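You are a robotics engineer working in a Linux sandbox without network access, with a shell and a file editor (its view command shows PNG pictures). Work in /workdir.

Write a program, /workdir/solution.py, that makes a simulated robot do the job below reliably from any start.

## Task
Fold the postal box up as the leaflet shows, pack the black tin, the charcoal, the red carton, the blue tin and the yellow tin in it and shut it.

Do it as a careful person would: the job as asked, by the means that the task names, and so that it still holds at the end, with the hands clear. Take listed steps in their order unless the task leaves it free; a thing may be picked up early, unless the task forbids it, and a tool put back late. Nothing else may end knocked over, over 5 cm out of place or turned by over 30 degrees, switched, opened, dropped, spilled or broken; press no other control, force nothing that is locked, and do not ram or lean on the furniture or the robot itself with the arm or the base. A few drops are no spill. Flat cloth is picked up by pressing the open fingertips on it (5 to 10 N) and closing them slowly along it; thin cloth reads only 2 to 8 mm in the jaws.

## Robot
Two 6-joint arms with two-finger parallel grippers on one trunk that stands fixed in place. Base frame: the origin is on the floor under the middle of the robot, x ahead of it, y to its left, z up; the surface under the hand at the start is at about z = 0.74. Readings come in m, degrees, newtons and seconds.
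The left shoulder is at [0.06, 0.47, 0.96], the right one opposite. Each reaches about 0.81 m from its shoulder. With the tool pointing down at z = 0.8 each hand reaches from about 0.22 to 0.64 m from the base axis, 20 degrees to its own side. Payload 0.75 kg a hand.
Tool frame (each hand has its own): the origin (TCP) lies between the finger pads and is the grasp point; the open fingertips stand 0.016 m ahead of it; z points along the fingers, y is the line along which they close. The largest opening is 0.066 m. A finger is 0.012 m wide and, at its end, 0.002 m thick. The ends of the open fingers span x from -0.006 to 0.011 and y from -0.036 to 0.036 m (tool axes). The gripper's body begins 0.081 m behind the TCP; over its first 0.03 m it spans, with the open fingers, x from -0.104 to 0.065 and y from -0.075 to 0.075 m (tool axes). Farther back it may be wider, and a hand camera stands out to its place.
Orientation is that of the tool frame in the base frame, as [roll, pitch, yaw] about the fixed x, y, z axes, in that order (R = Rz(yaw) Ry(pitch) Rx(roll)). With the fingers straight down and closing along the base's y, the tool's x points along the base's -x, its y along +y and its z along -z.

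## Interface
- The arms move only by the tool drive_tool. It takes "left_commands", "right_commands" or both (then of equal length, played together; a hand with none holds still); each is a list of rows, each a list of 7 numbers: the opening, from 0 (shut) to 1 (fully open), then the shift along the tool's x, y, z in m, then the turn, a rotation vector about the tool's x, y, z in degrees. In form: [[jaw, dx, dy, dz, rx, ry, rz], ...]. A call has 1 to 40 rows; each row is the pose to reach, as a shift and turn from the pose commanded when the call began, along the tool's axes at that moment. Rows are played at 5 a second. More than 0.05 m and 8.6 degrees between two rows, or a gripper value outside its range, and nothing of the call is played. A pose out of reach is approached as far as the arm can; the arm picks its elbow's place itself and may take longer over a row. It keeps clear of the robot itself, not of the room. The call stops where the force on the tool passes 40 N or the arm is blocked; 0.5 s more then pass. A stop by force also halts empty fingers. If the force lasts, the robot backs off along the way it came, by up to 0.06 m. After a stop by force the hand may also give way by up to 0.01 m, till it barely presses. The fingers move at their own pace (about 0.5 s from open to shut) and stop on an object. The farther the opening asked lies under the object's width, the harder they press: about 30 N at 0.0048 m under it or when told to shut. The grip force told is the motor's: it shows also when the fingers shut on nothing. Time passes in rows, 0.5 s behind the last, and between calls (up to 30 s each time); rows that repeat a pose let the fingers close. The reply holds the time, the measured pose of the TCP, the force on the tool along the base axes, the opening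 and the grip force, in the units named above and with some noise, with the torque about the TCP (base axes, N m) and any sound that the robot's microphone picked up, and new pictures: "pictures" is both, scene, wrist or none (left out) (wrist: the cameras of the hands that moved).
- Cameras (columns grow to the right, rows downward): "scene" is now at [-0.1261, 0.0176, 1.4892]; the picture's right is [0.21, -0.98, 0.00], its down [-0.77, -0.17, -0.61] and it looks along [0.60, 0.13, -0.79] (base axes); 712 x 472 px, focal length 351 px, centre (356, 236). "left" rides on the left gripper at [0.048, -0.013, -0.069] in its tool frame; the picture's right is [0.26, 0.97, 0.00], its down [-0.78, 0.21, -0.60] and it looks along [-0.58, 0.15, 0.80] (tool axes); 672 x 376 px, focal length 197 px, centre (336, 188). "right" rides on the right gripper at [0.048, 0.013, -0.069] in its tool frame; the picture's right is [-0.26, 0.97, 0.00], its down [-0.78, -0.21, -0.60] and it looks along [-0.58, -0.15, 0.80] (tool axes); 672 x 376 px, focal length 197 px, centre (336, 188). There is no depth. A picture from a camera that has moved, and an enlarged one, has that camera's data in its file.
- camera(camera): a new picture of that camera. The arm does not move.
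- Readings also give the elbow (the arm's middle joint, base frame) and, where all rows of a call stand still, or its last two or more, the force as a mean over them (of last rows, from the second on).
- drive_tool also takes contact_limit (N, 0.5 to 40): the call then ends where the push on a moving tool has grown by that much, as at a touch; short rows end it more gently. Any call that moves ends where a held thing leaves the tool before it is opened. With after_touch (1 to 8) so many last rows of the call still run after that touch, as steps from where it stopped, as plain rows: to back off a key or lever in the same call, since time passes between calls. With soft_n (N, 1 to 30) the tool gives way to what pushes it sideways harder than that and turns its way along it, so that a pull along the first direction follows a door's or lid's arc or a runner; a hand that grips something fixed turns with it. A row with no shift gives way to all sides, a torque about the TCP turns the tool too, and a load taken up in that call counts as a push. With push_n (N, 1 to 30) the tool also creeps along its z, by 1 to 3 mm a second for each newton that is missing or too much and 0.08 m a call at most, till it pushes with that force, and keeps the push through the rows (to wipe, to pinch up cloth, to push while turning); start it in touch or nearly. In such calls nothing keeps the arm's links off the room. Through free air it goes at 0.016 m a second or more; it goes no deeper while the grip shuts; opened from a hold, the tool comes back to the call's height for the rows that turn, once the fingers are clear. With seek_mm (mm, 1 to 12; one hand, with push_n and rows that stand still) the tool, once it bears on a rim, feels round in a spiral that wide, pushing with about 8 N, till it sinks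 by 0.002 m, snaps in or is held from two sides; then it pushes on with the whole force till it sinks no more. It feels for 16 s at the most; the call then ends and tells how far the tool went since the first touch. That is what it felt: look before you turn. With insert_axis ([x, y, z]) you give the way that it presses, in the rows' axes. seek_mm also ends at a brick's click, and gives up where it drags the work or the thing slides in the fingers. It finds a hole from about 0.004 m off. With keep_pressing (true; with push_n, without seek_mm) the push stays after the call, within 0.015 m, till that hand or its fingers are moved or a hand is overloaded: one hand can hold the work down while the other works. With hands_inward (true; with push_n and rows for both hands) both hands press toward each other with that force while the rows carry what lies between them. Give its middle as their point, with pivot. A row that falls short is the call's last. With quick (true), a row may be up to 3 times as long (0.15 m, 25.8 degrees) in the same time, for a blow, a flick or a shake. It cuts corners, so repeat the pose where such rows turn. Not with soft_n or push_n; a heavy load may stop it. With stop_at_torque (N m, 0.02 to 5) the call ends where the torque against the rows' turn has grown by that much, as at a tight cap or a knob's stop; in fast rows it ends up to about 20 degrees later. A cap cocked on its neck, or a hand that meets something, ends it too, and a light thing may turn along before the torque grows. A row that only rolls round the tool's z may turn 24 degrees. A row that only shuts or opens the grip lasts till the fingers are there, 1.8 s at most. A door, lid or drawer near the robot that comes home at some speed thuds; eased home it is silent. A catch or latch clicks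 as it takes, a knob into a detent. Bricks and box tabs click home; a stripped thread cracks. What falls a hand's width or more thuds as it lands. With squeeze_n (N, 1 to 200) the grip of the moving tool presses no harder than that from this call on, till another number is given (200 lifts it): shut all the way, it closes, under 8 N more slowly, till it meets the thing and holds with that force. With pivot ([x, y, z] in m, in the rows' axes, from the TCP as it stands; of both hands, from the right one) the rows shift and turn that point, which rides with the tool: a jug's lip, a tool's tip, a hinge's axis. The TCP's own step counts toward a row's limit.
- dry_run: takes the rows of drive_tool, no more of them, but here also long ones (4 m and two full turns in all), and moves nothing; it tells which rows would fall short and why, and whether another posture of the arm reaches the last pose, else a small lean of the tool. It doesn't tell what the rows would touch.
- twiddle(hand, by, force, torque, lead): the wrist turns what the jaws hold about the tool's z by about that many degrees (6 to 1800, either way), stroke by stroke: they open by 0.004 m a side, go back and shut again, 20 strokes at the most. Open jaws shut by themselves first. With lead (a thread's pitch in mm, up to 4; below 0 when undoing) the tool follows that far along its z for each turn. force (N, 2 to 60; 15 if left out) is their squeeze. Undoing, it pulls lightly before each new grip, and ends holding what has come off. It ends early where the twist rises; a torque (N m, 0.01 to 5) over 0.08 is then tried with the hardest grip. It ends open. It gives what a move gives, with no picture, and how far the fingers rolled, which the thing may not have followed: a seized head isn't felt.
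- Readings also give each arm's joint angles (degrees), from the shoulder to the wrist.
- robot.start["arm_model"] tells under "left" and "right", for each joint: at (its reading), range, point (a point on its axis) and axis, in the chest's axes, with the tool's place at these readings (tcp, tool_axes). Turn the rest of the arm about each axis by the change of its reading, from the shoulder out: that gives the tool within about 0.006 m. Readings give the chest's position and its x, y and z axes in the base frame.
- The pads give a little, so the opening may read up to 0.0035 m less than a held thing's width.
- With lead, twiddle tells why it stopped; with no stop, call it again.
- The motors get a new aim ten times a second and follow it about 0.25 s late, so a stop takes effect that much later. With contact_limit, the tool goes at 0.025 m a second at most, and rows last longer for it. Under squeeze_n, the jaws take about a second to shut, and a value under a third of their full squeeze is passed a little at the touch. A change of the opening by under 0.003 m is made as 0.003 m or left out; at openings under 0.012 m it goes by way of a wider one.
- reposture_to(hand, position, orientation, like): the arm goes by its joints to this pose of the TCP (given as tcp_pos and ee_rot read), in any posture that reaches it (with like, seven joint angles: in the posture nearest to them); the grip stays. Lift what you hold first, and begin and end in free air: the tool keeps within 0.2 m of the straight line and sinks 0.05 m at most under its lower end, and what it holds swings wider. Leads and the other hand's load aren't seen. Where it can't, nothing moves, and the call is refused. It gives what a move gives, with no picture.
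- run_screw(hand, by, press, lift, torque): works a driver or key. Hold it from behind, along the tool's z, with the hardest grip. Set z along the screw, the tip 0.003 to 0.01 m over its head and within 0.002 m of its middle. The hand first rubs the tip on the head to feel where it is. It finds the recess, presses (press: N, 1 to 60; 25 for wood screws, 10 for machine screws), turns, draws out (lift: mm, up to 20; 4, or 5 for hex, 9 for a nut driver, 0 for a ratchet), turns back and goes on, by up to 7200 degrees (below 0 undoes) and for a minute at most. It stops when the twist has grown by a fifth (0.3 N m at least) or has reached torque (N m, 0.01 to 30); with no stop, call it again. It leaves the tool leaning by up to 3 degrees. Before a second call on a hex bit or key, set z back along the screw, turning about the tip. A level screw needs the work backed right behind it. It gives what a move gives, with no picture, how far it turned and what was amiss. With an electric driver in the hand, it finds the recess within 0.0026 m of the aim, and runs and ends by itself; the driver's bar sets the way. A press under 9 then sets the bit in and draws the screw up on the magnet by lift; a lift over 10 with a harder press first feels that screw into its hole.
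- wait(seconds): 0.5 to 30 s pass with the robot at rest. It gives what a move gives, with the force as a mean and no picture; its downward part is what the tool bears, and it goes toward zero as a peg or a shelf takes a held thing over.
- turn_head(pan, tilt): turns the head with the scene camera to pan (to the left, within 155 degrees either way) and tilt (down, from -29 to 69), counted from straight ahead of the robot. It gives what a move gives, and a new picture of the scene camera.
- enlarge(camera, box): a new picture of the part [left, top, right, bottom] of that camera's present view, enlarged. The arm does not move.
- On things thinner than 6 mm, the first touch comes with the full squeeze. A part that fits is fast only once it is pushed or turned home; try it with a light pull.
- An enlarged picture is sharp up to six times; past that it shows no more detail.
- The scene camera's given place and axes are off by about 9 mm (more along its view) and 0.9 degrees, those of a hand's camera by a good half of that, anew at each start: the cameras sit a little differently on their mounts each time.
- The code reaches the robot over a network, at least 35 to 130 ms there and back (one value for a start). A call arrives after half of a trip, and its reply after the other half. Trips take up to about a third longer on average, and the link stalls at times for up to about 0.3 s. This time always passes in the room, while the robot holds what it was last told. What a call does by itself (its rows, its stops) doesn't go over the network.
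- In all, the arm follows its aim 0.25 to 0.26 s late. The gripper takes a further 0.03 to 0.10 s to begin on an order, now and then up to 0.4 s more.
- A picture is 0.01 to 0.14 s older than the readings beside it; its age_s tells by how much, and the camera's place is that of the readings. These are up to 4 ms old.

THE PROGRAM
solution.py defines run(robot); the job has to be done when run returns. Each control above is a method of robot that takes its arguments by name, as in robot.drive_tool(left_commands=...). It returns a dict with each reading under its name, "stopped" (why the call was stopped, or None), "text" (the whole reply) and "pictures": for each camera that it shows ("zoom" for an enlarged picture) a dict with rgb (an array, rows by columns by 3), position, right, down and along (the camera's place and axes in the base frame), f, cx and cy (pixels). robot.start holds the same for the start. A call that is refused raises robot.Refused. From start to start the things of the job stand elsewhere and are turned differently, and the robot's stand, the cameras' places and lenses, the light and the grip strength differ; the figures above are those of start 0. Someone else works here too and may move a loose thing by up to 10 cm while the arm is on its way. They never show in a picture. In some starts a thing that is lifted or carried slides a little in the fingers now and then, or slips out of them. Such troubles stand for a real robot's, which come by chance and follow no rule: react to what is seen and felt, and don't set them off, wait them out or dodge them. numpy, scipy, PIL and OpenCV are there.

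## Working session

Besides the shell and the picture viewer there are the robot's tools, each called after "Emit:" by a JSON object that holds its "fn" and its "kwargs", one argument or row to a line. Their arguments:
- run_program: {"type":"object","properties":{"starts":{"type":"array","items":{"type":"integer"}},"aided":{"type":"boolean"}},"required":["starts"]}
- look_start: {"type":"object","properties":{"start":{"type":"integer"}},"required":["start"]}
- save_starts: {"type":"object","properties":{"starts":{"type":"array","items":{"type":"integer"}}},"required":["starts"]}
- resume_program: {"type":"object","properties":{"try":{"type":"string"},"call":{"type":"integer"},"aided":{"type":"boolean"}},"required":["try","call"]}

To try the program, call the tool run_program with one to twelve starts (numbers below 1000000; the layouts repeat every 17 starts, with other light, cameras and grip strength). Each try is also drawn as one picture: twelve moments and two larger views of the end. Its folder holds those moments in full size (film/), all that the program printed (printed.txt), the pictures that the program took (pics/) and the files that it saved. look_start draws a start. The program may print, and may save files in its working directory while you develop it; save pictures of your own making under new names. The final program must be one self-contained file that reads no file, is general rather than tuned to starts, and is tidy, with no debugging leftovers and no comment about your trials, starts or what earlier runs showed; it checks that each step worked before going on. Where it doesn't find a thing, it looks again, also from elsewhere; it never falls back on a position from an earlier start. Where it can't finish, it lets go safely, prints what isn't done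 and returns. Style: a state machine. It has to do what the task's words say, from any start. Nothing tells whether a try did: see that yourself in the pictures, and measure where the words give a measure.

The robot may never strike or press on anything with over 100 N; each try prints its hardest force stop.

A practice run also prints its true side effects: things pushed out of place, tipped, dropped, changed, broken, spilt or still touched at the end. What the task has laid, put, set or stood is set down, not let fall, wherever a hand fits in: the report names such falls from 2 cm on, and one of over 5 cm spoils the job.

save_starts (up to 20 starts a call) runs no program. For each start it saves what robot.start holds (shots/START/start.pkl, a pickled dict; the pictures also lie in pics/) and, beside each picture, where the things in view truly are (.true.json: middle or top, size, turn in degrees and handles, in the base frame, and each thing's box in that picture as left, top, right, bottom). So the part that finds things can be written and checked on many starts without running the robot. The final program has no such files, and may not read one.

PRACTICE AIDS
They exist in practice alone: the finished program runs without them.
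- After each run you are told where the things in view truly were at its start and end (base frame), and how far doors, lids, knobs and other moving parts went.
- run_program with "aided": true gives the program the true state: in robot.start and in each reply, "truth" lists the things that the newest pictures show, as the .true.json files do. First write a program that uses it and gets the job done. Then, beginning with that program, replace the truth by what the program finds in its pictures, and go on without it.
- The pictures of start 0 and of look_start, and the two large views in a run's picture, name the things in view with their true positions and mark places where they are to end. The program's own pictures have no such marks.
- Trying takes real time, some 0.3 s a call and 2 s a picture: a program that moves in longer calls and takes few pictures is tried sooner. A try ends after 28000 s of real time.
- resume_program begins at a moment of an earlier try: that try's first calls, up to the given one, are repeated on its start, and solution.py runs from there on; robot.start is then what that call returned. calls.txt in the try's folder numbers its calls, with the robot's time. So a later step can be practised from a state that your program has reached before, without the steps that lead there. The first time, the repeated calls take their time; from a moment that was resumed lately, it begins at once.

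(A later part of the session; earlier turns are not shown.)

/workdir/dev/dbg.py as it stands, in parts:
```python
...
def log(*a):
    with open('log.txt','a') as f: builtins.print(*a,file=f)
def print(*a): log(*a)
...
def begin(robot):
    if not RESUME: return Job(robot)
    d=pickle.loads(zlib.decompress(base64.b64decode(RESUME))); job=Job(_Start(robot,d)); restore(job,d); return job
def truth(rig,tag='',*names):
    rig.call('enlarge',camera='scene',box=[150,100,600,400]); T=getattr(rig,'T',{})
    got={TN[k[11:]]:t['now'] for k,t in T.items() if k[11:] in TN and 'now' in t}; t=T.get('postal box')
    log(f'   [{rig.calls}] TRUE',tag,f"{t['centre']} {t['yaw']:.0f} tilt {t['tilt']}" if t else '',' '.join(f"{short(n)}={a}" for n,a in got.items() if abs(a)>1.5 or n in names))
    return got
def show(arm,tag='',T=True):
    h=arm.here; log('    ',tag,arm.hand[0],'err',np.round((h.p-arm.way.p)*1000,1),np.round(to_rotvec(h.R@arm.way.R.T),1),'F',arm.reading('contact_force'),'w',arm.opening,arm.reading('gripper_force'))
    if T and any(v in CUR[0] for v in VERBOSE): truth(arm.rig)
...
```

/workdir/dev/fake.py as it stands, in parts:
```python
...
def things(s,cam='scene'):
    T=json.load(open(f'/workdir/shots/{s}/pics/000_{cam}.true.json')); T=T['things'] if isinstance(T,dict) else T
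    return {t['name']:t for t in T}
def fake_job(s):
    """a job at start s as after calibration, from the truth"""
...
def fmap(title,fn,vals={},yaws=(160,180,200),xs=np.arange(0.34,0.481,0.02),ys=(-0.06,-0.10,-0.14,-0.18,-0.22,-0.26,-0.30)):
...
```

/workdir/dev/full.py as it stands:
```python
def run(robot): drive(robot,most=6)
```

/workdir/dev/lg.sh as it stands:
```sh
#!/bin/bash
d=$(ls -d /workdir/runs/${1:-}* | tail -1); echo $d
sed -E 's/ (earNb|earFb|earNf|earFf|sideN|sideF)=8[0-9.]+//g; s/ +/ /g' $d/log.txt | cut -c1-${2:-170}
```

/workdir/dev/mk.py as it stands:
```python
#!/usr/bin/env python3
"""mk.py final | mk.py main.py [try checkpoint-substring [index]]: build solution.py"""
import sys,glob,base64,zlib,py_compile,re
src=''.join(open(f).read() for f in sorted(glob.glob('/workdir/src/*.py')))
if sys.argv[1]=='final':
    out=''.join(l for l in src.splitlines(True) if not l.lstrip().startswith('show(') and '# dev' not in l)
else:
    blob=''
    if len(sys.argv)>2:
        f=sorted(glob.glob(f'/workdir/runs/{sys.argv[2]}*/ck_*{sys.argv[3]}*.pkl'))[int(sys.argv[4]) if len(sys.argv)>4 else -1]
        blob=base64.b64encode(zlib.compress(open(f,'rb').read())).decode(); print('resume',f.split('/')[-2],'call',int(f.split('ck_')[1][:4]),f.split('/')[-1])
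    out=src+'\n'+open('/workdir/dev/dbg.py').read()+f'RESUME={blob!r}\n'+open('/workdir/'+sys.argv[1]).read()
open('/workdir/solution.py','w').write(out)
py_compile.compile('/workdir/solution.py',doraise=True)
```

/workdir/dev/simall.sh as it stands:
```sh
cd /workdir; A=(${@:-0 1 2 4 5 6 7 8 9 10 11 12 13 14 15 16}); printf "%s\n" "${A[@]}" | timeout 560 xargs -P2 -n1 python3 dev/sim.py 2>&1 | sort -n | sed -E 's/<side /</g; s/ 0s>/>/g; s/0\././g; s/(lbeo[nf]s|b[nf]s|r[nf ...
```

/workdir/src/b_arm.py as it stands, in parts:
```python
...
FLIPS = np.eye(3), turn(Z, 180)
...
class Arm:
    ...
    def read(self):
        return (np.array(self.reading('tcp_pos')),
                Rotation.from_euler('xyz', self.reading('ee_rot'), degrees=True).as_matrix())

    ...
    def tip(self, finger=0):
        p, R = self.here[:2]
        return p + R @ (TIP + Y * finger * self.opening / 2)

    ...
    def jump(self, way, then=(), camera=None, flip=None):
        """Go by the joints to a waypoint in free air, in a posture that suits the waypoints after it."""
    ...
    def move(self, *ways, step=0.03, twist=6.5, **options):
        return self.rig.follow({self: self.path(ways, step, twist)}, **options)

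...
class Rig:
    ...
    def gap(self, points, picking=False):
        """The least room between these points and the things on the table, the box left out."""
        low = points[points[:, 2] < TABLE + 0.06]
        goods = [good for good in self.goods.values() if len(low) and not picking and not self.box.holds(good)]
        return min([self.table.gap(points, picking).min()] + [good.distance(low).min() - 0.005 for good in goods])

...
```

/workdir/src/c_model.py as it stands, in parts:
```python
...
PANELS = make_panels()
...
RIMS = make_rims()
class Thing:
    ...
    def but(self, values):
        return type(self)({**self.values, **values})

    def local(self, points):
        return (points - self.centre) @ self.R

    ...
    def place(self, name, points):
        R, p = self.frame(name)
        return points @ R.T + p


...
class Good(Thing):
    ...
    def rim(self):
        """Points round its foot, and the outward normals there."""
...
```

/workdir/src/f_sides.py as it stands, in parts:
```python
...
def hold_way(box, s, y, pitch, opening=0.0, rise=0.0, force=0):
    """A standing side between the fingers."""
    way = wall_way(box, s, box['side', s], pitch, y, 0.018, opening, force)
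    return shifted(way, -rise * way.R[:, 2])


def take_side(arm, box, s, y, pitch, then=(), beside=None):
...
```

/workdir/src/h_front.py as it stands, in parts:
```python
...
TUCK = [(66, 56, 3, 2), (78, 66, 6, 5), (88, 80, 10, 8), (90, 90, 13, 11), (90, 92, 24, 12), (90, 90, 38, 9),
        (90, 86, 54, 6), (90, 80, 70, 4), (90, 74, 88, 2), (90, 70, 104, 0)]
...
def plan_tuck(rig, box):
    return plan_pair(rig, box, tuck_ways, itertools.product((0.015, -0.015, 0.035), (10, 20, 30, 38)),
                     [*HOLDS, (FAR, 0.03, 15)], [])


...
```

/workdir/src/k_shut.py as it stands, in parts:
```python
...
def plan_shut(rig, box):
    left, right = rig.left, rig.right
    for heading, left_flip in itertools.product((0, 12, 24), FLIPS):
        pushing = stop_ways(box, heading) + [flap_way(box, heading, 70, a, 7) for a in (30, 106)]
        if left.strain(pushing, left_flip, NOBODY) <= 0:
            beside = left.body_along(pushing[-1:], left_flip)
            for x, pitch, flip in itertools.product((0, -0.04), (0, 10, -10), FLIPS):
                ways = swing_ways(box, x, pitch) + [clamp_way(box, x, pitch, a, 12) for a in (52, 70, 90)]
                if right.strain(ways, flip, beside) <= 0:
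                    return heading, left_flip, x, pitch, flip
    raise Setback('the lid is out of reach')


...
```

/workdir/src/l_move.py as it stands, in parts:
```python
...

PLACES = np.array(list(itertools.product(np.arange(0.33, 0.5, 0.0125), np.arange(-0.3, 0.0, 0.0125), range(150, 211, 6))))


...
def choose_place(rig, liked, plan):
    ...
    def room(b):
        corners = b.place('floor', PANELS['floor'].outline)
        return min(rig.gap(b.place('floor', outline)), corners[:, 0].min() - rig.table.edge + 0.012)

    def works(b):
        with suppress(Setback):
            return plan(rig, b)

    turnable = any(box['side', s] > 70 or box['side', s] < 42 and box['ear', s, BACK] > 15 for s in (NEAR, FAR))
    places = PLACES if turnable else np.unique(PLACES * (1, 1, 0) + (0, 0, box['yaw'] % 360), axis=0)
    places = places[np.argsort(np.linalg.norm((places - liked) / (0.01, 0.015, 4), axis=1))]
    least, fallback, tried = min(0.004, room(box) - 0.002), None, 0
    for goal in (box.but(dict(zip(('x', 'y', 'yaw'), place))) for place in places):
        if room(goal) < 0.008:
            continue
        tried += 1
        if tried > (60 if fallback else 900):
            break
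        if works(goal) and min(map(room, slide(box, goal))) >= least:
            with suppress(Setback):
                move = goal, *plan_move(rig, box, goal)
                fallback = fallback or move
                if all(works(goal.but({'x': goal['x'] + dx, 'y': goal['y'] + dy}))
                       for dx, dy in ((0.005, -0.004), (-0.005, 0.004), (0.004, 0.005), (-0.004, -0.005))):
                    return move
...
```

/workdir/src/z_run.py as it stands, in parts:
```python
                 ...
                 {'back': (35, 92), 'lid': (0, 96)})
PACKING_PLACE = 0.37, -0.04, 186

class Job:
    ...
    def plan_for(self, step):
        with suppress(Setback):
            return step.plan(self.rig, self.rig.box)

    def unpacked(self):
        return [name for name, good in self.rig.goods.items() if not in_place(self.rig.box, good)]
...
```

```bash
cd /workdir && cat > /tmp/x.py <<'E'
exec(open('/workdir/dev/h1.py').read())
job=fake_job(2); rig=job.rig
K=dict(yaws=(174,180,186,192,198),xs=np.arange(0.33,0.421,0.0125),ys=(-0.025,-0.05,-0.075,-0.1,-0.125,-0.15))
fmap('shut',lambda b: plan_shut(rig,b),OPENBOX,**K)
for s in (8,9):
    job=fake_job(s); rig=job.rig; b0=rig.box.but(OPENBOX)
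    outline = b0.local(np.vstack([b0.place(name, rim[0][::2]) for name, rim in RIMS.items()]))
    def room(b):
        g=rig.gap(b.place('floor', outline)); return '-' if g<0 else str(min(9,int(g*1000)))
    fmap(f'room {s}',room,{},**{**K,'ys':np.arange(-0.0875,-0.14,-0.0125)}); print(things(s)['order board'] if 'order board' in things(s) else '')
E
python3 /tmp/x.py
```

```text
shut  x= [0.33 0.34 0.36 0.37 0.38 0.39 0.41 0.42] (174, 180, 186, 192, 198)
  y=-0.03 ########   ###..###   ########   #####..#   #######.
  y=-0.05 ########   ########   ####.###   #####..#   ######..
  y=-0.07 ########   ########   ####.###   ######.#   ######..
  y=-0.10 ########   ########   ########   ########   ########
  y=-0.12 ########   ########   ########   ########   ..######
  y=-0.15 #######.   ####....   #.......   #....###   ....####
  15 ms each
room 8  x= [0.33 0.34 0.36 0.37 0.38 0.39 0.41 0.42] (174, 180, 186, 192, 198)
  y=-0.09 --------   --------   --------   --------   --------
  y=-0.10 6222----   22222222   --------   --------   --------
  y=-0.11 99999999   99999999   66666666   --------   --------
  y=-0.12 99999999   99999999   99999999   99999999   22222222
  y=-0.14 99999999   99999999   99999999   99999999   99999999
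  0 ms each

room 9  x= [0.33 0.34 0.36 0.37 0.38 0.39 0.41 0.42] (174, 180, 186, 192, 198)
  y=-0.09 --------   --------   --------   --------   --------
  y=-0.10 --------   --------   --------   --------   --------
  y=-0.11 --------   --------   --------   --------   --------
  y=-0.12 -------6   22236666   66666999   -----222   --------
  y=-0.14 99999999   99999999   99999999   69999999   22666669
  0 ms each
```

```bash
cd /workdir && python3 - <<'E'
p='/workdir/src/l_move.py'; s=open(p).read()
s=s.replace("""PLACES = np.array(list(itertools.product(np.arange(0.33, 0.5, 0.0125), np.arange(-0.3, 0.0, 0.0125), range(150, 211, 6))))
""","""PLACES = np.array(list(itertools.product(np.arange(0.33, 0.5, 0.0125), np.arange(-0.3, 0, 0.008), range(150, 211, 6))))

# Where a step is best done; how near the box may come to other things there, and how far it may overhang the table.
Place = namedtuple('Place', 'x y yaw margin overhang', defaults=[0.008, 0.004])


def overhang(rig, box):
    return rig.table.edge - box.place('floor', PANELS['floor'].outline)[:, 0].min()
""")
s=s.replace("""        corners = b.place('floor', PANELS['floor'].outline)
        return min(rig.gap(b.place('floor', outline)), corners[:, 0].min() - rig.table.edge + 0.012)
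""","""        return min(rig.gap(b.place('floor', outline)) - liked.margin, liked.overhang - overhang(rig, b))
""")
s=s.replace("(places - liked) /","(places - liked[:3]) /").replace("least, fallback, tried = min(0.004, room(box) - 0.002), None, 0","least, fallback, tried = min(-0.004, room(box) - 0.002), None, 0")
s=s.replace("if room(goal) < 0.008:","if room(goal) < 0:").replace("(60 if fallback else 900)","(60 if fallback else 1200)")
open(p,'w').write(s)
p='/workdir/src/z_run.py'; s=open(p).read()
import re
s=re.sub(r"(?<![A-Za-z])\((0\.[34]\d*), (-0\.\d+), (1\d\d)\)",r"Place(\1, \2, \3)",s)
s=s.replace("PACKING_PLACE = 0.37, -0.04, 186","PACKING_PLACE = Place(0.355, -0.04, 186, margin=0.002, overhang=0.024)")
s=s.replace("""        with suppress(Setback):
            return step.plan(self.rig, self.rig.box)
""","""        with suppress(Setback):
            if overhang(self.rig, self.rig.box) < step.place.overhang + 0.008:
                return step.plan(self.rig, self.rig.box)
""")
open(p,'w').write(s)
p='/workdir/src/k_shut.py'; s=open(p).read()
s=s.replace("itertools.product((0, -0.04), (0, 10, -10), FLIPS)","itertools.product((0, -0.04, 0.03), (0, 10, -10, 16), FLIPS)")
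open(p,'w').write(s)
E
grep -n "Place(" src/z_run.py | cut -c1-130; bash dev/simall.sh | sed -E 's/ ffwu/ ffwu\t/' | cut -f1,2 | sed -E 's/ (fiwd pth fbwu finw|finbe finfe|fifbe fiffe|prc\(0,[12]0,0,0\/0\)|pbt\(0,0,0,0\/0\) pyt\(0,0,0,0\/0\))//g'
```

```text
16:    place = Place(0.445, -0.175, 184) if s == NEAR else Place(0.375, -0.185, 165)
41:    return Step(name, partial(plan_ear, s, t), fold_ear, Place(0.372, -0.195, 180), [{('ear', s, t): 84}],
47:                Place(0.395, -0.125, 180) if s == NEAR else Place(0.38, -0.12, 162), [{('wing', s): 91}],
51:SWEEP_STEP = Step('fold the front wall up', plan_sweep, sweep_front, Place(0.39, -0.16, 180), [SWEPT],
53:TUCK_STEP = Step('fold the inner wall down', plan_tuck, tuck_front, Place(0.39, -0.105, 178),
55:SEAT_STEP = Step('press the tabs home', plan_seat, seat_front, Place(0.39, -0.12, 180), [{}], {})
56:RAISE_STEP = Step('fold the back wall up', plan_raise, raise_lid, Place(0.395, -0.125, 180), [{'back': 44, 'lid': 10}],
58:FLAP_STEP = Step('fold the flap in', plan_flap, twist, Place(0.39, -0.12, 172), [{'flap': 65}],
60:SHUT_STEP = Step('shut the lid', plan_shut, shut_lid, Place(0.385, -0.1, 182), [{'back': 89, 'lid': 91, 'flap': 87}],
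62:PACKING_PLACE = Place(0.355, -0.04, 186, margin=0.002, overhang=0.024)
0 edge .240 4s ffsu <.430 -.172 186 1s> fnsu <.368 -.180 180> ffwu	 <.393 -.108 180> <.380 -.124 162> fifw <.393 -.132 174 1s> ffi pth <.355 -.044 186> pbt(0,10,0,0/0) pc(0,20,0,0/-5) sl DONE
1 edge .240 4s <_ear .430 -.140 168 1s> fnsu <.380 -.148 162> ffsu <.368 -.148 180> fifbe <.355 -.148 174> fiffe <.393 -.148 180> ffwu	 <.393 -.108 180> fifw ffi pth <.355 -.044 186> pbt(0,10,0,0/0) pc(0,20,0,0/-5) sl DONE
2 edge .248 5s <_ear .430 -.132 168 2s> fnsu <.368 -.156 162> ffsu <.380 -.140 174> fifbe <.343 -.148 180> fiffe <.393 -.140 174> ffwu	 fifw ffi pth <.355 -.044 186> pbt(0,10,0,0/0) pc(0,20,0,0/-5) sl DONE
4 edge .248 2s fnsu <.380 -.188 168> ffsu ffwu	 <.393 -.108 180> fifw ffi pth <.355 -.068 186> pbt(0,20,0,0/0) pc(0,20,0,0/-5) sl DONE
5 edge .240 2s ffsu <.443 -.180 186> fnsu <.368 -.196 180> ffwu	 <.393 -.108 180> fifw ffi pth <.355 -.076 180> pbt(0,20,0,0/0) pc(1,26,6,0/-5) pbt(0,0,0,0/-5) pyt(0,0,0,0/0) sl DONE
6 edge .248 2s <_ear .443 -.172 180> fnsu <.380 -.180 168> ffsu ffwu	 <.393 -.108 180> fifw ffi pth <.355 -.044 186> pbt(0,10,0,0/0) pc(0,20,0,0/-5) sl DONE
7 edge .248 2s fnsu <.380 -.188 168> ffsu ffwu	 <.393 -.108 180> fifw ffi pth <.355 -.044 186> pbt(0,10,0,0/0) pc(0,20,0,0/-5) sl DONE
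8 edge .300 5s <_ear .443 -.204 180> fnsu <.405 -.228 174 1s> ffsu finbe <.405 -.204 180> finfe ffwu	 <.405 -.132 174 1s> fifw ffi pth <.380 -.100 180> pbt(0,30,18,-6/-6) pc(0,30,18,-6/-11) prc(1,30,10,8/8) pbt(0,14,0,0/0) pyt(0,8,0,0/0) <.405 -.108 180> sl DONE
9 edge .240 5s ffsu <.443 -.220 186> fnsu <.368 -.228 180> ffwu	 <.405 -.148 168 3s> fifw ffi pth <.355 -.124 186> pbt(1,30,10,-6/-6) pc(0,25,24,-6/-11) prc(1,30,10,8/8) pbt(0,14,0,0/0) pyt(0,8,0,0/0) sl DONE
10 edge .240 3s <_ear .443 -.172 180> fnsu <.380 -.188 168> ffsu ffwu	 <.393 -.108 180> <.380 -.124 162> fifw <.393 -.132 174 1s> ffi pth <.355 -.044 186> pbt(0,10,0,0/0) pc(0,20,0,0/-5) sl DONE
11 edge .240 2s ffsu <.443 -.180 186> fnsu <.368 -.196 180> ffwu	 <.393 -.108 180> fifw ffi pth <.355 -.060 186> pbt(0,20,0,0/0) pc(0,20,0,0/-5) sl DONE
12 edge .248 2s <_ear .443 -.172 180> fnsu <.380 -.188 168> ffsu ffwu	 <.393 -.108 180> fifw ffi pth <.355 -.044 186> pbt(0,10,0,0/0) pc(0,20,0,0/-5) sl DONE
13 edge .248 2s <_ear .443 -.172 180> fnsu <.380 -.188 168> ffsu ffwu	 <.393 -.108 180> fifw ffi pth <.355 -.044 186> pbt(0,10,0,0/0) pc(0,20,0,0/-5) sl DONE
14 edge .248 2s fnsu <.380 -.188 168> ffsu ffwu	 <.393 -.108 180> fifw ffi pth <.355 -.044 186> pbt(0,10,0,0/0) pc(0,20,0,0/-5) sl DONE
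15 edge .248 2s <_ear .443 -.172 180> fnsu <.380 -.188 162> ffsu <.368 -.188 180> ffwu	 <.393 -.108 180> fifw ffi pth <.355 -.044 186> pbt(0,10,0,0/0) pc(0,20,0,0/-5) sl DONE
16 edge .244 2s <_ear .443 -.172 180> fnsu <.380 -.188 168> ffsu ffwu	 <.393 -.108 180> fifw ffi pth <.355 -.044 186> pbt(0,10,0,0/0) pc(0,20,0,0/-5) sl DONE
```

```bash
cd /workdir; python3 dev/mk.py dev/full.py
```

```text
(no output)
```

Emit:
{"fn": "run_program", "kwargs": {
  "starts": [34,35,38,42],
  "aided": true
}}

```text
start 34: the program ran to its end; ended at 775 s after 424 calls; force stops 1, the hardest at 40 N; side effects: none; picture: runs/077_start34/film.png
truly, at the start (base frame, m): postal box middle [0.397, -0.122, 0.741], turned 153.0 degrees; black tin middle [0.518, 0.158, 0.758], turned -79.0 degrees; postal box inside top [0.397, -0.123, 0.743], turned 153.0 degrees; charcoal middle [0.443, 0.153, 0.758], turned -87.0 degrees; red carton middle [0.378, 0.149, 0.757], turned -93.0 degrees; blue tin middle [0.311, 0.18, 0.758], turned -86.0 degrees; yellow tin middle [0.286, 0.108, 0.758], turned -86.0 degrees; postal box right side middle [0.289, -0.068, 0.741], turned to 0.0 degrees (shut 90.0, open 0.0); order board middle [0.398, 0.15, 0.744], turned -86.0 degrees; picture ledge middle [0.455, 0.272, 0.748], turned 0.0 degrees; postal box right back ear middle [0.243, -0.162, 0.741], turned to 0.0 degrees (shut 90.0, open 0.0); postal box right front ear middle [0.338, 0.028, 0.741], turned to -0.0 degrees (shut 90.0, open 0.0); top rail middle [0.3, 0.35, 0.746], turned -90.0 degrees; easel upright middle [0.456, 0.363, 0.749], turned -90.0 degrees; postal box back wall middle [0.35, -0.216, 0.741], turned to -0.0 degrees (shut 90.0, open 0.0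); postal box front wall middle [0.445, -0.027, 0.741], turned to -0.0 degrees (shut 90.0, open 0.0)
truly, at the end (base frame, m): postal box middle [0.409, -0.099, 0.741], turned 179.0 degrees; black tin middle [0.518, 0.16, 0.758], turned -79.0 degrees; postal box inside top [0.409, -0.101, 0.743], turned 179.0 degrees; charcoal middle [0.443, 0.155, 0.758], turned -87.0 degrees; red carton middle [0.378, 0.151, 0.757], turned -93.0 degrees; blue tin middle [0.311, 0.182, 0.758], turned -86.0 degrees; yellow tin middle [0.285, 0.11, 0.758], turned -86.0 degrees; ledge peg middle [0.284, 0.49, 0.747], turned -90.0 degrees; folded yellow painting shirt middle [0.41, -0.625, 0.771], turned -89.0 degrees; wing nut middle [0.285, 0.542, 0.749], turned -90.0 degrees; top rail middle [0.3, 0.35, 0.746], turned -90.0 degrees; folded yellow painting shirt middle [0.42, -0.621, 0.75], turned -91.0 degrees; wing nut middle [0.285, 0.608, 0.749], turned -90.0 degrees; easel foot middle [0.45, 0.42, 0.766], turned -90.0 degrees; weighted easel sole middle [0.435, 0.575, 0.754], turned -90.0 degrees; easel upright middle [0.456, 0.363, 0.749], turned -90.0 degrees
truly, parts that move: postal box right side turns from 90 (shut) to 0 (open) degrees: 0 at the start, -0.2 to 143 on the way, 83.1 at the end; postal box right back ear turns from 90 (shut) to 0 (open) degrees: 0 at the start, -17.5 to 142.3 on the way, 82.7 at the end; postal box right front ear turns from 90 (shut) to 0 (open) degrees: -0 at the start, -14.5 to 140.4 on the way, 82.3 at the end; postal box back wall turns from 90 (shut) to 0 (open) degrees: -0 at the start, -1 to 1.2 on the way, -0 at the end; postal box front wall turns from 90 (shut) to 0 (open) degrees: -0 at the start, -3.2 to 93.8 on the way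, 53 at the end; postal box lid flap turns from 90 (shut) to 0 (open) degrees: 0 at the start, 0 to 0 on the way, 0 at the end; postal box left lid wing turns from 90 (shut) to 0 (open) degrees: 0 at the start, 0 to 1 on the way, 0.8 at the end; postal box lid turns from 90 (shut) to 0 (open) degrees: -0 at the start, -0.3 to 0.8 on the way, -0 at the end
calls 424 t=775 last: fold the inner wall down; again: {'fold the inner wall down': 6, 'setbacks': 5}
   fold fold the inner wall down: the tabs did not go into their slots
   fold fold the inner wall down: the tabs did not go into their slots
   fold fold the inner wall down: the tabs did not go into their slots
   fold fold the inner wall down: the tabs did not go into their slots
   fold fold the inner wall down: stopped in row 7 (left hand): the force on the tool passed its limit a

start 35: the program ran to its end; ended at 1209 s after 652 calls; force stops 0; side effects: none; picture: runs/077_start35/film.png
truly, at the start (base frame, m): postal box middle [0.39, -0.136, 0.741], turned 177.0 degrees; black tin middle [0.525, 0.188, 0.758], turned -83.0 degrees; postal box inside top [0.39, -0.138, 0.743], turned 177.0 degrees; charcoal middle [0.45, 0.187, 0.758], turned -90.0 degrees; red carton middle [0.385, 0.186, 0.757], turned -97.0 degrees; blue tin middle [0.32, 0.222, 0.758], turned -90.0 degrees; yellow tin middle [0.29, 0.152, 0.758], turned -90.0 degrees; picture ledge middle [0.455, 0.322, 0.748], turned 0.0 degrees; order board middle [0.405, 0.187, 0.744], turned -90.0 degrees; easel upright middle [0.455, 0.413, 0.749], turned -90.0 degrees; postal box front wall middle [0.396, -0.031, 0.741], turned to -0.0 degrees (shut 90.0, open 0.0); postal box wall top middle [0.398, -0.003,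 0.741], turned to -0.0 degrees (shut 90.0, open 0.0); postal box right front ear middle [0.276, -0.022, 0.741], turned to -0.0 degrees (shut 90.0, open 0.0); postal box right side middle [0.27, -0.129, 0.741], turned to 0.0 degrees (shut 90.0, open 0.0); postal box inner wall middle [0.399, 0.024, 0.741], turned to 0.0 degrees (shut 90.0, open 0.0); top rail middle [0.3, 0.4, 0.746], turned -90.0 degrees
truly, at the end (base frame, m): postal box middle [0.397, -0.084, 0.742], turned 180.0 degrees; black tin middle [0.525, 0.188, 0.758], turned -83.0 degrees; postal box inside top [0.397, -0.086, 0.743], turned 180.0 degrees; charcoal middle [0.45, 0.187, 0.758], turned -90.0 degrees; red carton middle [0.385, 0.186, 0.757], turned -97.0 degrees; blue tin middle [0.32, 0.222, 0.758], turned -90.0 degrees; yellow tin middle [0.29, 0.152, 0.758], turned -90.0 degrees; folded yellow painting shirt middle [0.411, -0.577, 0.771], turned -88.0 degrees; top rail middle [0.3, 0.4, 0.746], turned -90.0 degrees; ledge peg middle [0.283, 0.54, 0.747], turned -90.0 degrees; folded yellow painting shirt middle [0.421, -0.572, 0.75], turned -91.0 degrees; wing nut middle [0.285, 0.592, 0.749], turned -90.0 degrees; easel foot middle [0.45, 0.47, 0.766], turned -90.0 degrees; easel upright middle [0.455, 0.413, 0.749], turned -90.0 degrees; wing nut middle [0.285, 0.658, 0.749], turned -90.0 degrees; weighted easel sole middle [0.435, 0.625, 0.754], turned -90.0 degrees
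truly, parts that move: postal box front wall turns from 90 (shut) to 0 (open) degrees: -0 at the start, -2.2 to 94.3 on the way, 42.8 at the end; postal box wall top turns from 90 (shut) to 0 (open) degrees: -0 at the start, -7.9 to 78.3 on the way, 17.5 at the end; postal box right front ear turns from 90 (shut) to 0 (open) degrees: -0 at the start, -13.2 to 142.1 on the way, 83.3 at the end; postal box right side turns from 90 (shut) to 0 (open) degrees: 0 at the start, -0.7 to 142.4 on the way, 84.1 at the end; postal box inner wall turns from 90 (shut) to 0 (open) degrees: 0 at the start, 0 to 123.2 on the way, 41.9 at the end; postal box lid flap turns from 90 (shut) to 0 (open) degrees: 0 at the start, 0 to 0 on the way, 0 at the end; postal box right lid wing turns from 90 (shut) to 0 (open) degrees: 0 at the start, 0 to 1.4 on the way, 0.9 at the end; postal box left back ear turns from 90 (shut) to 0 (open) degrees: 0 at the start, -9.5 to 142.4 on the way, 82.4 at the end
calls 652 t=1209 last: fold the inner wall down; again: {'fold the inner wall down': 6, 'setbacks': 5}
   fold fold the inner wall down: a hand fell short of its path
   fold fold the inner wall down: the tabs did not go into their slots
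   fold fold the inner wall down: the tabs did not go into their slots
   fold fold the inner wall down: the tabs did not go into their slots
   fold fold the inner wall down: the tabs did not go into their slots

start 38: the program ran to its end; ended at 917 s after 516 calls; force stops 0; side effects: none; picture: runs/077_start38/film.png
truly, at the start (base frame, m): postal box middle [0.423, -0.18, 0.741], turned -170.0 degrees; black tin middle [0.571, 0.11, 0.758], turned -80.0 degrees; postal box inside top [0.424, -0.181, 0.743], turned -170.0 degrees; charcoal middle [0.496, 0.106, 0.758], turned -88.0 degrees; red carton middle [0.431, 0.103, 0.757], turned -94.0 degrees; blue tin middle [0.365, 0.137, 0.758], turned -87.0 degrees; yellow tin middle [0.338, 0.065, 0.758], turned -87.0 degrees; postal box right side middle [0.305, -0.201, 0.741], turned to 0.0 degrees (shut 90.0, open 0.0); postal box right front ear middle [0.286, -0.095, 0.741], turned to -0.0 degrees (shut 90.0, open 0.0); postal box front wall middle [0.405, -0.076, 0.741], turned to -0.0 degrees (shut 90.0, open 0.0); order board middle [0.451, 0.104, 0.744], turned -87.0 degrees; postal box wall top middle [0.4, -0.049, 0.741], turned to -0.0 degrees (shut 90.0, open 0.0); postal box inner wall middle [0.395, -0.022, 0.741], turned to -0.0 degrees (shut 90.0, open 0.0); postal box right back ear middle [0.323, -0.305, 0.741], turned to 0.0 degrees (shut 90.0, open 0.0); postal box back wall middle [0.442, -0.284, 0.741], turned to -0.0 degrees (shut 90.0, open 0.0); top rail middle [0.35, 0.35, 0.746], turned -90.0 degrees
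truly, at the end (base frame, m): postal box middle [0.405, -0.112, 0.741], turned 179.0 degrees; black tin middle [0.571, 0.11, 0.758], turned -80.0 degrees; postal box inside top [0.405, -0.114, 0.743], turned 179.0 degrees; charcoal middle [0.496, 0.106, 0.758], turned -88.0 degrees; red carton middle [0.431, 0.103, 0.757], turned -94.0 degrees; blue tin middle [0.365, 0.137, 0.758], turned -87.0 degrees; yellow tin middle [0.338, 0.065, 0.758], turned -87.0 degrees; ledge peg middle [0.334, 0.49, 0.747], turned -90.0 degrees; wing nut middle [0.335, 0.542, 0.749], turned -90.0 degrees; top rail middle [0.35, 0.35, 0.746], turned -90.0 degrees; folded yellow painting shirt middle [0.46, -0.625, 0.771], turned -88.0 degrees; wing nut middle [0.335, 0.608, 0.749], turned -90.0 degrees; folded yellow painting shirt middle [0.47, -0.621, 0.75], turned -91.0 degrees; easel foot middle [0.5, 0.42, 0.766], turned -90.0 degrees; postal box lid flap middle [0.401, -0.415, 0.742], turned to 0.0 degrees (shut 90.0, open 0.0); ledge peg middle [0.334, 0.66, 0.747], turned -90.0 degrees
truly, parts that move: postal box right side turns from 90 (shut) to 0 (open) degrees: 0 at the start, -0.8 to 141.3 on the way, 71.2 at the end; postal box right front ear turns from 90 (shut) to 0 (open) degrees: -0 at the start, -10.8 to 141.2 on the way, 82.5 at the end; postal box front wall turns from 90 (shut) to 0 (open) degrees: -0 at the start, -1.7 to 92.5 on the way, 13.9 at the end; postal box wall top turns from 90 (shut) to 0 (open) degrees: -0 at the start, -0.3 to 61.3 on the way, 28.5 at the end; postal box inner wall turns from 90 (shut) to 0 (open) degrees: -0 at the start, -0 to 121.9 on the way, 55.2 at the end; postal box right back ear turns from 90 (shut) to 0 (open) degrees: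 0 at the start, -12.9 to 141.1 on the way, 81.7 at the end; postal box back wall turns from 90 (shut) to 0 (open) degrees: -0 at the start, -1.4 to 2.4 on the way, 0 at the end; postal box right lid wing turns from 90 (shut) to 0 (open) degrees: 0 at the start, 0 to 1.4 on the way, 1.2 at the end
halted too many setbacks
calls 516 t=916 last: fold the inner wall down; again: {'fold the inner wall down': 3, 'setbacks': 6}
   fold fold the inner wall down: the tabs did not go into their slots
   fold fold the inner wall down: the tabs did not go into their slots
   fold fold the inner wall down: the tabs did not go into their slots
   look : lost sight of the box
   look : lost sight of the box
   look : lost sight of the box
   look : lost sight of the box

start 42: the program ran to its end; ended at 988 s after 566 calls; force stops 0; side effects: none; picture: runs/077_start42/film.png
truly, at the start (base frame, m): postal box middle [0.499, -0.282, 0.741], turned -158.0 degrees; black tin middle [0.599, 0.057, 0.758], turned -83.0 degrees; postal box inside top [0.499, -0.284, 0.743], turned -158.0 degrees; charcoal middle [0.524, 0.057, 0.758], turned -91.0 degrees; red carton middle [0.459, 0.058, 0.757], turned -97.0 degrees; blue tin middle [0.394, 0.094, 0.758], turned -90.0 degrees; yellow tin middle [0.364, 0.024, 0.758], turned -90.0 degrees; order board middle [0.479, 0.058, 0.744], turned -90.0 degrees; postal box right front ear middle [0.347, -0.228, 0.741], turned to -0.0 degrees (shut 90.0, open 0.0); top rail middle [0.4, 0.25, 0.746], turned -90.0 degrees; postal box inner wall middle [0.439, -0.134, 0.741], turned to 0.0 degrees (shut 90.0, open 0.0); postal box wall top middle [0.449, -0.159, 0.741], turned to -0.0 degrees (shut 90.0, open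 0.0); postal box front wall middle [0.459, -0.184, 0.741], turned to -0.0 degrees (shut 90.0, open 0.0); picture ledge middle [0.555, 0.172, 0.748], turned 0.0 degrees; postal box right side middle [0.387, -0.327, 0.741], turned to 0.0 degrees (shut 90.0, open 0.0); easel upright middle [0.556, 0.263, 0.749], turned -90.0 degrees
truly, at the end (base frame, m): postal box middle [0.393, -0.104, 0.741], turned -180.0 degrees; black tin middle [0.391, -0.132, 0.753], turned -91.0 degrees; postal box inside top [0.393, -0.106, 0.743], turned -180.0 degrees; charcoal middle [0.451, -0.129, 0.753], turned -89.0 degrees; red carton middle [0.339, -0.131, 0.752], turned -91.0 degrees; blue tin middle [0.402, -0.06, 0.753], turned -91.0 degrees; yellow tin middle [0.345, -0.061, 0.753], turned -90.0 degrees; wing nut middle [0.385, 0.442, 0.749], turned -90.0 degrees; wing nut middle [0.385, 0.508, 0.749], turned -90.0 degrees; ledge peg middle [0.384, 0.39, 0.747], turned -90.0 degrees; ledge peg middle [0.384, 0.56, 0.747], turned -90.0 degrees; picture clamp middle [0.388, 0.633, 0.749], turned -90.0 degrees; top rail middle [0.4, 0.25, 0.746], turned -90.0 degrees; folded yellow painting shirt middle [0.51, -0.725, 0.771], turned -89.0 degrees; weighted easel sole middle [0.535, 0.475, 0.754], turned -90.0 degrees; mast knob middle [0.357, 0.715, 0.748], turned -90.0 degrees
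truly, parts that move: postal box right front ear turns from 90 (shut) to 0 (open) degrees: -0 at the start, -13.6 to 141.8 on the way, 89.6 at the end; postal box inner wall turns from 90 (shut) to 0 (open) degrees: 0 at the start, 0 to 114.7 on the way, 85.1 at the end; postal box wall top turns from 90 (shut) to 0 (open) degrees: -0 at the start, -0.3 to 96.7 on the way, 94 at the end; postal box front wall turns from 90 (shut) to 0 (open) degrees: -0 at the start, -2.3 to 91.5 on the way, 89.4 at the end; postal box right side turns from 90 (shut) to 0 (open) degrees: 0 at the start, -0.9 to 142.6 on the way, 89.6 at the end; postal box right lid wing turns from 90 (shut) to 0 (open) degrees: 0 at the start, 0 to 154 on the way, 90.2 at the end; postal box right back ear turns from 90 (shut) to 0 (open) degrees: 0 at the start, -16.4 to 142.5 on the way, 89.6 at the end; postal box left back ear turns from 90 (shut) to 0 (open) degrees: 0 at the start, -18.9 to 142.6 on the way, 89.4 at the end
calls 566 t=988 last: shut the lid; again: {'press the tabs home': 2, 'bring the box to the goods': 6}
```

```bash
cd /workdir; for s in 34 35 38 42; do bash dev/lg.sh 077_start$s 150 | awk '/fold the front wall up/{f=1} f' | awk '/== fold fold the inner/{n++} n<2 && !/back wall up/ {print} /back wall up/{exit}' | head -42; echo; done
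```

```text
[288] == fold fold the front wall up
 under l err [-0.6 1.4 -2.9] [0.4 0.1 0. ] F [-4.4, 7.9, 4.3] w 0.066 0.1
 over l err [-3.8 2.2 -5.3] [ 0.9 -0.5 -0.8] F [-2.1, 5.0, 15.9] w 0.0649 0.0
 back l err [-0.6 -1.3 1.1] [-0.2 0.2 -0.1] F [4.4, -9.0, -4.5] w 0.066 0.1
[304] survey t=537.2 true [0.38, -0.182] -177, est [ 0.373 -0.186] -177.4, front=/52, top=/53
[304] == fold fold the inner wall down
[304] == move_box fold the inner wall down
[313] survey t=552.8 true [0.401, -0.104] 180, est [ 0.393 -0.108] 179.8, top=/55, earFb=/85

[296] == fold fold the front wall up
[296] == move_box fold the front wall up
[305] survey t=512.7 true [0.398, -0.136] -179, est [ 0.392 -0.142] -179.4, sideF=/77, earFb=/84
[305] == fold fold the front wall up
 under l err [-0.3 1. -2.6] [ 0.6 -0.1 0.1] F [-4.2, 5.8, 3.5] w 0.0655 0.1
 over l err [-3.6 0.6 -0.9] [ 0.3 -0.1 -0.6] F [-4.6, 6.4, 15.7] w 0.0644 0.0
 back l err [-1.2 -0.4 1.1] [-0. -0.2 -0.2] F [4.9, -6.9, -4.4] w 0.0655 0.0
[321] survey t=550.9 true [0.399, -0.138] -180, est [ 0.393 -0.144] 180.0, front=/53, top=/46, sideF=/79
[321] == fold fold the inner wall down
 over l err [-1.1 -1.4 9.9] [-1.2 0.3 0.8] F [-7.0, 15.9, 23.9] w 0.0608 0.1
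 half l err [-1. -9.8 24.2] [-2.7 -1.1 -0. ] F [-2.9, 7.8, 18.0] w 0.031 8.7
 down l err [ 0.2 -10.8 25.5] [-2.9 -1.2 -0.2] F [2.4, -12.1, 8.1] w 0.0148 26.1
 rolled up l err [ 1.3 -0.2 3.8] [-0.5 -0.2 0.2] F [2.9, -10.2, -1.7] w 0.009 32.7
 rolled down l err [ 0.2 1.7 -0.5] [-0.9 0.9 1.1] F [-0.1, 11.8, 11.6] w 0.0083 32.9
 rolled up l err [0.5 0.2 0.8] [ 0.2 -0.2 -0. ] F [0.0, 0.5, 5.2] w 0.0086 24.8
 rolled down l err [ 0.1 1.6 -1.7] [-0.8 1. 1. ] F [-0.9, 12.3, 11.6] w 0.0086 23.8
 [342] TEXT stopped in row 5 (left hand): the held thing left the tool; the commanded pose is now the measured one
 rolled down l err [-1.8 3.3 -8.5] [-0.6 1.5 1.6] F [0.6, 6.6, 6.7] w 0.0094 30.5
 rolled down l err [ -2.7 3.1 -10.1] [-0.9 1.6 2.1] F [-1.4, 14.1, 6.2] w 0.0094 33.4
 rolled down l err [ -2.6 3. -10. ] [-0.8 1.5 2. ] F [-2.2, 13.6, 6.2] w 0.0094 32.6
 [358] TEXT stopped in row 4 (left hand): the held thing left the tool; the commanded pose is now the measured one
 [359] TEXT stopped (left hand): the held thing left the tool; the commanded pose is now the measured one
 rolled up l err [ 0.2 -0.3 0.7] [-0.1 -0.1 0. ] F [-0.9, 2.1, 1.5] w 0.0094 22.3
 [363] TEXT left hand out of reach, approached as far as the arm can: row 1 (row 1: the arm would meet the robot's body; short by 0.009 m and 1.0 degr
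 SETBACK a hand fell short of its path ['tuck_front:1626', 'squeeze_wall:1603', 'move:395', 'follow:501']
setback: a hand fell short of its path
[363] == recover 
[407] survey t=725.3 true [0.399, -0.138] -180, est [ 0.395 -0.144] 179.9, sideN=/87

[273] == fold fold the front wall up
 under l err [-0.3 1.5 -2.6] [ 0.4 -0. -0.2] F [-3.6, 7.6, 4.4] w 0.066 0.1
 over l err [-2. 1.1 4.3] [0.2 0.3 0. ] F [-7.0, 13.3, 20.4] w 0.0646 0.1
 back l err [-0.2 0.5 -0.3] [ 0. 0.3 -0.1] F [5.1, -7.2, -4.4] w 0.066 0.0
[289] survey t=500.2 true [0.392, -0.195] 170, est [ 0.384 -0.193] 170.3, front=/53, top=/37, inner=/7, earNb=/82
[289] == fold fold the inner wall down
[289] == move_box fold the inner wall down
[298] survey t=515.7 true [0.401, -0.111] 179, est [ 0.393 -0.11 ] 179.5

[280] == fold fold the front wall up
 under l err [ 0.4 1.6 -2.5] [ 0.5 0.2 -0.1] F [-4.6, 7.5, 4.5] w 0.066 0.1
 over l err [-4.6 1.5 -5.2] [ 0.9 -0.2 -1. ] F [-4.2, 8.0, 16.6] w 0.065 0.1
 back l err [-1.5 -0.1 0.4] [-0.2 -0.2 -0.2] F [5.8, -9.1, -4.2] w 0.066 0.1
[296] survey t=535.8 true [0.395, -0.209] 174, est [ 0.393 -0.212] 173.8, front=/53, top=/52, earFb=/84
[296] == fold fold the inner wall down
[296] == move_box fold the inner wall down
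[305] survey t=551.0 true [0.395, -0.127] -180, est [ 0.392 -0.13 ] 179.9
```

```bash
cd /workdir && for s in 34 38 42; do bash dev/lg.sh 077_start$s 150 | awk '/== move_box fold the inner/{f=1} f' | awk '/== recover|== fold press/{n++} n<1 {print} n==1&&/survey/{print; exit}' | head -24; echo; done; bash dev/lg.sh 077_start35 150 | grep survey | head -22; bash dev/lg.sh 077_start38 150 | grep survey | head -16 | tail -8
```

```text
[304] == move_box fold the inner wall down
[313] survey t=552.8 true [0.401, -0.104] 180, est [ 0.393 -0.108] 179.8, top=/55, earFb=/85
[313] == fold fold the inner wall down
 over l err [-2.1 -2.2 10.9] [-0.7 -0.1 -0.1] F [-9.6, 15.1, 23.2] w 0.0632 0.1
 half l err [-0.7 -7.7 23.7] [-2.3 -0.7 0.2] F [-12.0, 17.5, 22.6] w 0.0357 23.5
 down l err [ 3.2 -12.7 34.4] [-3.5 -1.9 -0.4] F [3.1, -13.7, 11.8] w 0.0092 0.1
 SETBACK the tabs did not go into their slots ['state:2438', 'fold:2284', 'tuck_front:1626', 'squeeze_wall:1611']
setback: the tabs did not go into their slots
[336] survey t=598.1 true [0.404, -0.101] 180, est [ 0.397 -0.106] 179.5

[289] == move_box fold the inner wall down
[298] survey t=515.7 true [0.401, -0.111] 179, est [ 0.393 -0.11 ] 179.5
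[298] == fold fold the inner wall down
 over l err [-1. 2.7 -0.4] [-0.2 0.5 0.5] F [-2.8, 6.8, 15.7] w 0.0615 1.7
 half l err [-0. -2.9 7.6] [-0.9 -0. 0.2] F [-3.4, 6.2, 11.0] w 0.0286 4.5
 down l err [ 0.8 -5.1 12. ] [-1.7 -0.6 0.1] F [1.9, -5.6, -1.4] w 0.018 18.5
 rolled down l err [-0.2 0.8 -0.6] [-1.1 0.7 1.5] F [-2.8, 11.9, 10.0] w 0.0099 24.1
 [312] TEXT stopped in row 3 (left hand): the held thing left the tool; the commanded pose is now the measured one
 rolled down l err [-1.8 2.6 -5.6] [-0.6 1.2 1.8] F [-2.2, 10.5, 9.7] w 0.0099 23.9
 rolled down l err [-2.4 3.6 -7.8] [-0.4 1.4 1.8] F [1.2, 2.6, 6.6] w 0.0102 23.6
 rolled down l err [-2.9 3.9 -9.3] [-0.5 1.4 2. ] F [-3.8, 15.2, 4.6] w 0.0102 24.2
 rolled down l err [-2.5 3.8 -8.9] [-0.4 1.4 2.1] F [-4.5, 16.3, 6.1] w 0.0102 24.0
 [334] TEXT stopped in row 5 (left hand): the held thing left the tool; the commanded pose is now the measured one
 rolled down l err [-3.1 3.7 -9.8] [-0.2 1.5 1.7] F [-3.9, 16.2, 6.5] w 0.0102 24.3
 [340] TEXT stopped in row 5 (left hand): the held thing left the tool; the commanded pose is now the measured one
 rolled down l err [-3.2 3.3 -9.1] [-0.4 1.4 2.1] F [-3.4, 14.4, 5.6] w 0.0102 24.0
 rolled down l err [ -4. 3.6 -10.3] [-0.7 1.4 2.2] F [-4.1, 14.8, 5.6] w 0.0099 23.7
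 SETBACK the tabs did not go into their slots ['state:2438', 'fold:2284', 'tuck_front:1626', 'squeeze_wall:1611']
setback: the tabs did not go into their slots
[403] survey t=716.0 true [0.402, -0.112] 179, est [ 0.394 -0.11 ] 179.5, top=/55, inner=/55, sideF=/79

[296] == move_box fold the inner wall down
[305] survey t=551.0 true [0.395, -0.127] -180, est [ 0.392 -0.13 ] 179.9
[305] == fold fold the inner wall down
 over l err [-1.8 -0.3 9.3] [-0.6 0.3 0.4] F [-10.8, 21.3, 23.9] w 0.06 0.1
 half l err [-1.6 -6.2 22.1] [-1.8 -0.3 0.5] F [-11.0, 18.2, 22.5] w 0.0341 17.9
 down l err [ 0.1 -8.6 20.7] [-2.2 -0.9 -0.1] F [1.0, -9.1, 5.4] w 0.0137 31.6
 rolled down l err [-0.1 0.7 -0.6] [-1.1 0.7 1.1] F [-2.1, 12.7, 9.1] w 0.0096 33.5
 [321] TEXT heard: click, click
 rolled down l err [-2.9 2.9 -9.3] [-0.7 1.2 2. ] F [-6.2, 17.4, 7.7] w 0.0098 32.9
[330] survey t=596.4 true [0.395, -0.128] 180, est [ 0.391 -0.133] -179.9, front=/91, top=/90, inner=/90, earNb=/82, sideF=/84
[335] survey t=607.9 true [0.395, -0.128] 180, est [ 0.392 -0.132] 179.9, sideF=/85

[5] survey t=5.3 true [0.39, -0.136] 177, est [ 0.386 -0.133] 177.0
[53] survey t=46.3 true [0.39, -0.136] 177, est [ 0.384 -0.142] 176.5
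[93] survey t=79.9 true [0.39, -0.136] 177, est [ 0.384 -0.142] 176.5
[108] survey t=108.3 true [0.39, -0.133] 177, est [ 0.385 -0.139] 177.1, earNb=/35
[116] survey t=120.3 true [0.422, -0.133] -174, est [ 0.416 -0.139] -174.1
[126] survey t=141.8 true [0.425, -0.134] -174, est [ 0.419 -0.14 ] -174.3, sideN=/36
[137] survey t=170.7 true [0.427, -0.135] -174, est [ 0.421 -0.141] -174.6, sideN=/59, earNb=/33
[148] survey t=201.6 true [0.427, -0.135] -174, est [ 0.421 -0.141] -174.4, sideN=/84, earNb=/-2
[157] survey t=216.2 true [0.386, -0.141] 162, est [ 0.382 -0.147] 162.1
[170] survey t=242.3 true [0.386, -0.141] 163, est [ 0.381 -0.147] 163.2, earFb=/32
[180] survey t=264.3 true [0.386, -0.139] 163, est [ 0.381 -0.145] 162.7, sideF=/31
[191] survey t=292.2 true [0.387, -0.142] 163, est [ 0.383 -0.147] 163.0, sideF=/54
[202] survey t=322.9 true [0.388, -0.142] 164, est [ 0.383 -0.148] 163.2, sideF=/81, earFb=/-0
[211] survey t=337.4 true [0.372, -0.15] -180, est [ 0.367 -0.156] 179.9
[230] survey t=374.7 true [0.371, -0.152] -180, est [ 0.366 -0.158] 179.8, earNb=/84, sideF=/79
[249] survey t=412.9 true [0.371, -0.153] 180, est [ 0.365 -0.159] 179.5, earNf=/89
[268] survey t=449.2 true [0.371, -0.154] 180, est [ 0.366 -0.16 ] 179.6, earFb=/86
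[277] survey t=461.9 true [0.349, -0.15] -180, est [ 0.344 -0.156] 179.9, sideF=/76
[296] survey t=499.2 true [0.35, -0.15] -180, est [ 0.344 -0.156] 180.0, sideF=/79, earFf=/90
[305] survey t=512.7 true [0.398, -0.136] -179, est [ 0.392 -0.142] -179.4, sideF=/77, earFb=/84
[321] survey t=550.9 true [0.399, -0.138] -180, est [ 0.393 -0.144] 180.0, front=/53, top=/46, sideF=/79
[407] survey t=725.3 true [0.399, -0.138] -180, est [ 0.395 -0.144] 179.9, sideN=/87
[165] survey t=230.2 true [0.386, -0.189] 169, est [ 0.379 -0.187] 169.9, earFb=/30
[175] survey t=251.6 true [0.384, -0.19] 169, est [ 0.377 -0.188] 169.7, sideF=/30
[186] survey t=280.4 true [0.384, -0.192] 170, est [ 0.377 -0.19 ] 170.1, sideF=/54
[197] survey t=311.0 true [0.384, -0.193] 170, est [ 0.377 -0.191] 169.9, sideF=/81, earFb=/-1
[216] survey t=350.5 true [0.385, -0.194] 170, est [ 0.378 -0.192] 170.2, earNb=/84
[235] survey t=388.6 true [0.383, -0.193] 169, est [ 0.375 -0.191] 169.2, earNf=/88
[254] survey t=425.2 true [0.384, -0.194] 169, est [ 0.376 -0.192] 169.2, earFb=/86
[273] survey t=463.2 true [0.392, -0.195] 170, est [ 0.384 -0.193] 170.9, earFf=/91
```

```bash
cd /workdir && bash dev/lg.sh 072_start14 150 | head -24; cat > dev/u1.py <<'E'
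def tipinfo(arm,box,f=1):
    return f"tip{f} {(box.local(arm.tip(f))*1000).round(1)}"
@guarded
def run(robot):
    job=begin(robot); rig=job.rig; box=rig.box; left,right=rig.left,rig.right
    ways,flip,hold,beside=plan_tuck(rig,box); log(hold,box['front'],box['top'],box['inner'])
    truth(rig,'start','front','top','inner')
    take_side(right, box, *hold, beside=beside)
    right.move(hold_way(box, *hold, force=6), hold_way(box, *hold, force=12))
    left.jump(ways[0], flip=flip)
    left.move(*ways[:2], step=0.015)
    for k in range(2,len(ways)-1):
        left.move(ways[k], step=0.005 if k<6 else 0.003)
        show(left,f'{TUCK[k-2]} {tipinfo(left,box)}'); truth(rig,'','front','top','inner')
E
python3 dev/mk.py dev/u1.py 077_start34 0313
```

```text
/workdir/runs/072_start14
[324] == fold fold the inner wall down
[324] == move_box fold the inner wall down
[333] survey t=582.8 true [0.385, -0.092] -180, est [ 0.392 -0.1 ] 179.8
[333] == fold fold the inner wall down
 over l err [-2.2 -2.3 2.5] [-0.4 -0.2 -0.1] F [-6.7, 5.0, 14.1] w 0.0622 2.9
 [341] TRUE [0.383, -0.095, 0.741] -179 tilt 0 top=86.0 inner=14.4 front=86.9 earNf=102.5 sideF=90.1
 half l err [-3.4 1.1 -5.1] [0.7 0.7 0.2] F [-5.8, 7.6, 4.6] w 0.0287 1.2
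 [343] TRUE [0.382, -0.094, 0.742] -179 tilt 0 inner=68.4 front=88.0 top=84.5
 down l err [-3.3 -6.1 3.8] [-1.4 0. 0.6] F [6.9, -19.3, -3.4] w 0.0177 19.4
 [345] TRUE [0.383, -0.095, 0.746] -179 tilt 3 inner=78.8 front=88.6 top=85.4
 rolled up l err [ 1.6 0.8 -0.2] [-0.1 0.1 0.1] F [6.8, -10.5, -4.6] w 0.0099 18.8
 [348] TRUE [0.382, -0.095, 0.744] -179 tilt 1 inner=107.9 front=89.8 top=69.8
 rolled down l err [ 1. 2.8 -3.2] [0. 0.5 1.5] F [-6.3, 16.6, 7.8] w 0.0104 28.5
 [350] TRUE [0.381, -0.095, 0.741] -179 tilt 0 inner=103.5 front=90.5 top=76.9 earNf=90.0
 rolled up l err [-0.1 -0.6 0.2] [ 0. 0.2 -0.2] F [5.2, -12.4, 1.3] w 0.0087 28.0
 [355] TRUE [0.382, -0.097, 0.744] -180 tilt 1 inner=109.8 front=89.9 top=70.3
 [356] TEXT heard: click, click
 rolled down l err [-1.1 1.3 -2.5] [-0.3 0.6 1.2] F [-6.8, 14.2, 9.0] w 0.0104 27.8
 [357] TRUE [0.381, -0.096, 0.741] -179 tilt 0 inner=100.1 front=90.5 top=80.4 earNf=90.0
[366] survey t=634.6 true [0.385, -0.094] 180, est [ 0.391 -0.102] 179.2, front=/90, top=/90, inner=/90
[366] == fold press the tabs home
 seated l err [-3.3 2.8 -3.3] [ 0.6 -0.8 -0.5] F [3.3, 0.0, 19.6] w 0.0627 0.1
 [369] TRUE [0.385, -0.094, 0.742] 180 tilt 0 top=86.7 inner=92.5 front=89.4
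resume 077_start34 call 313 ck_0313_decide.pkl
```

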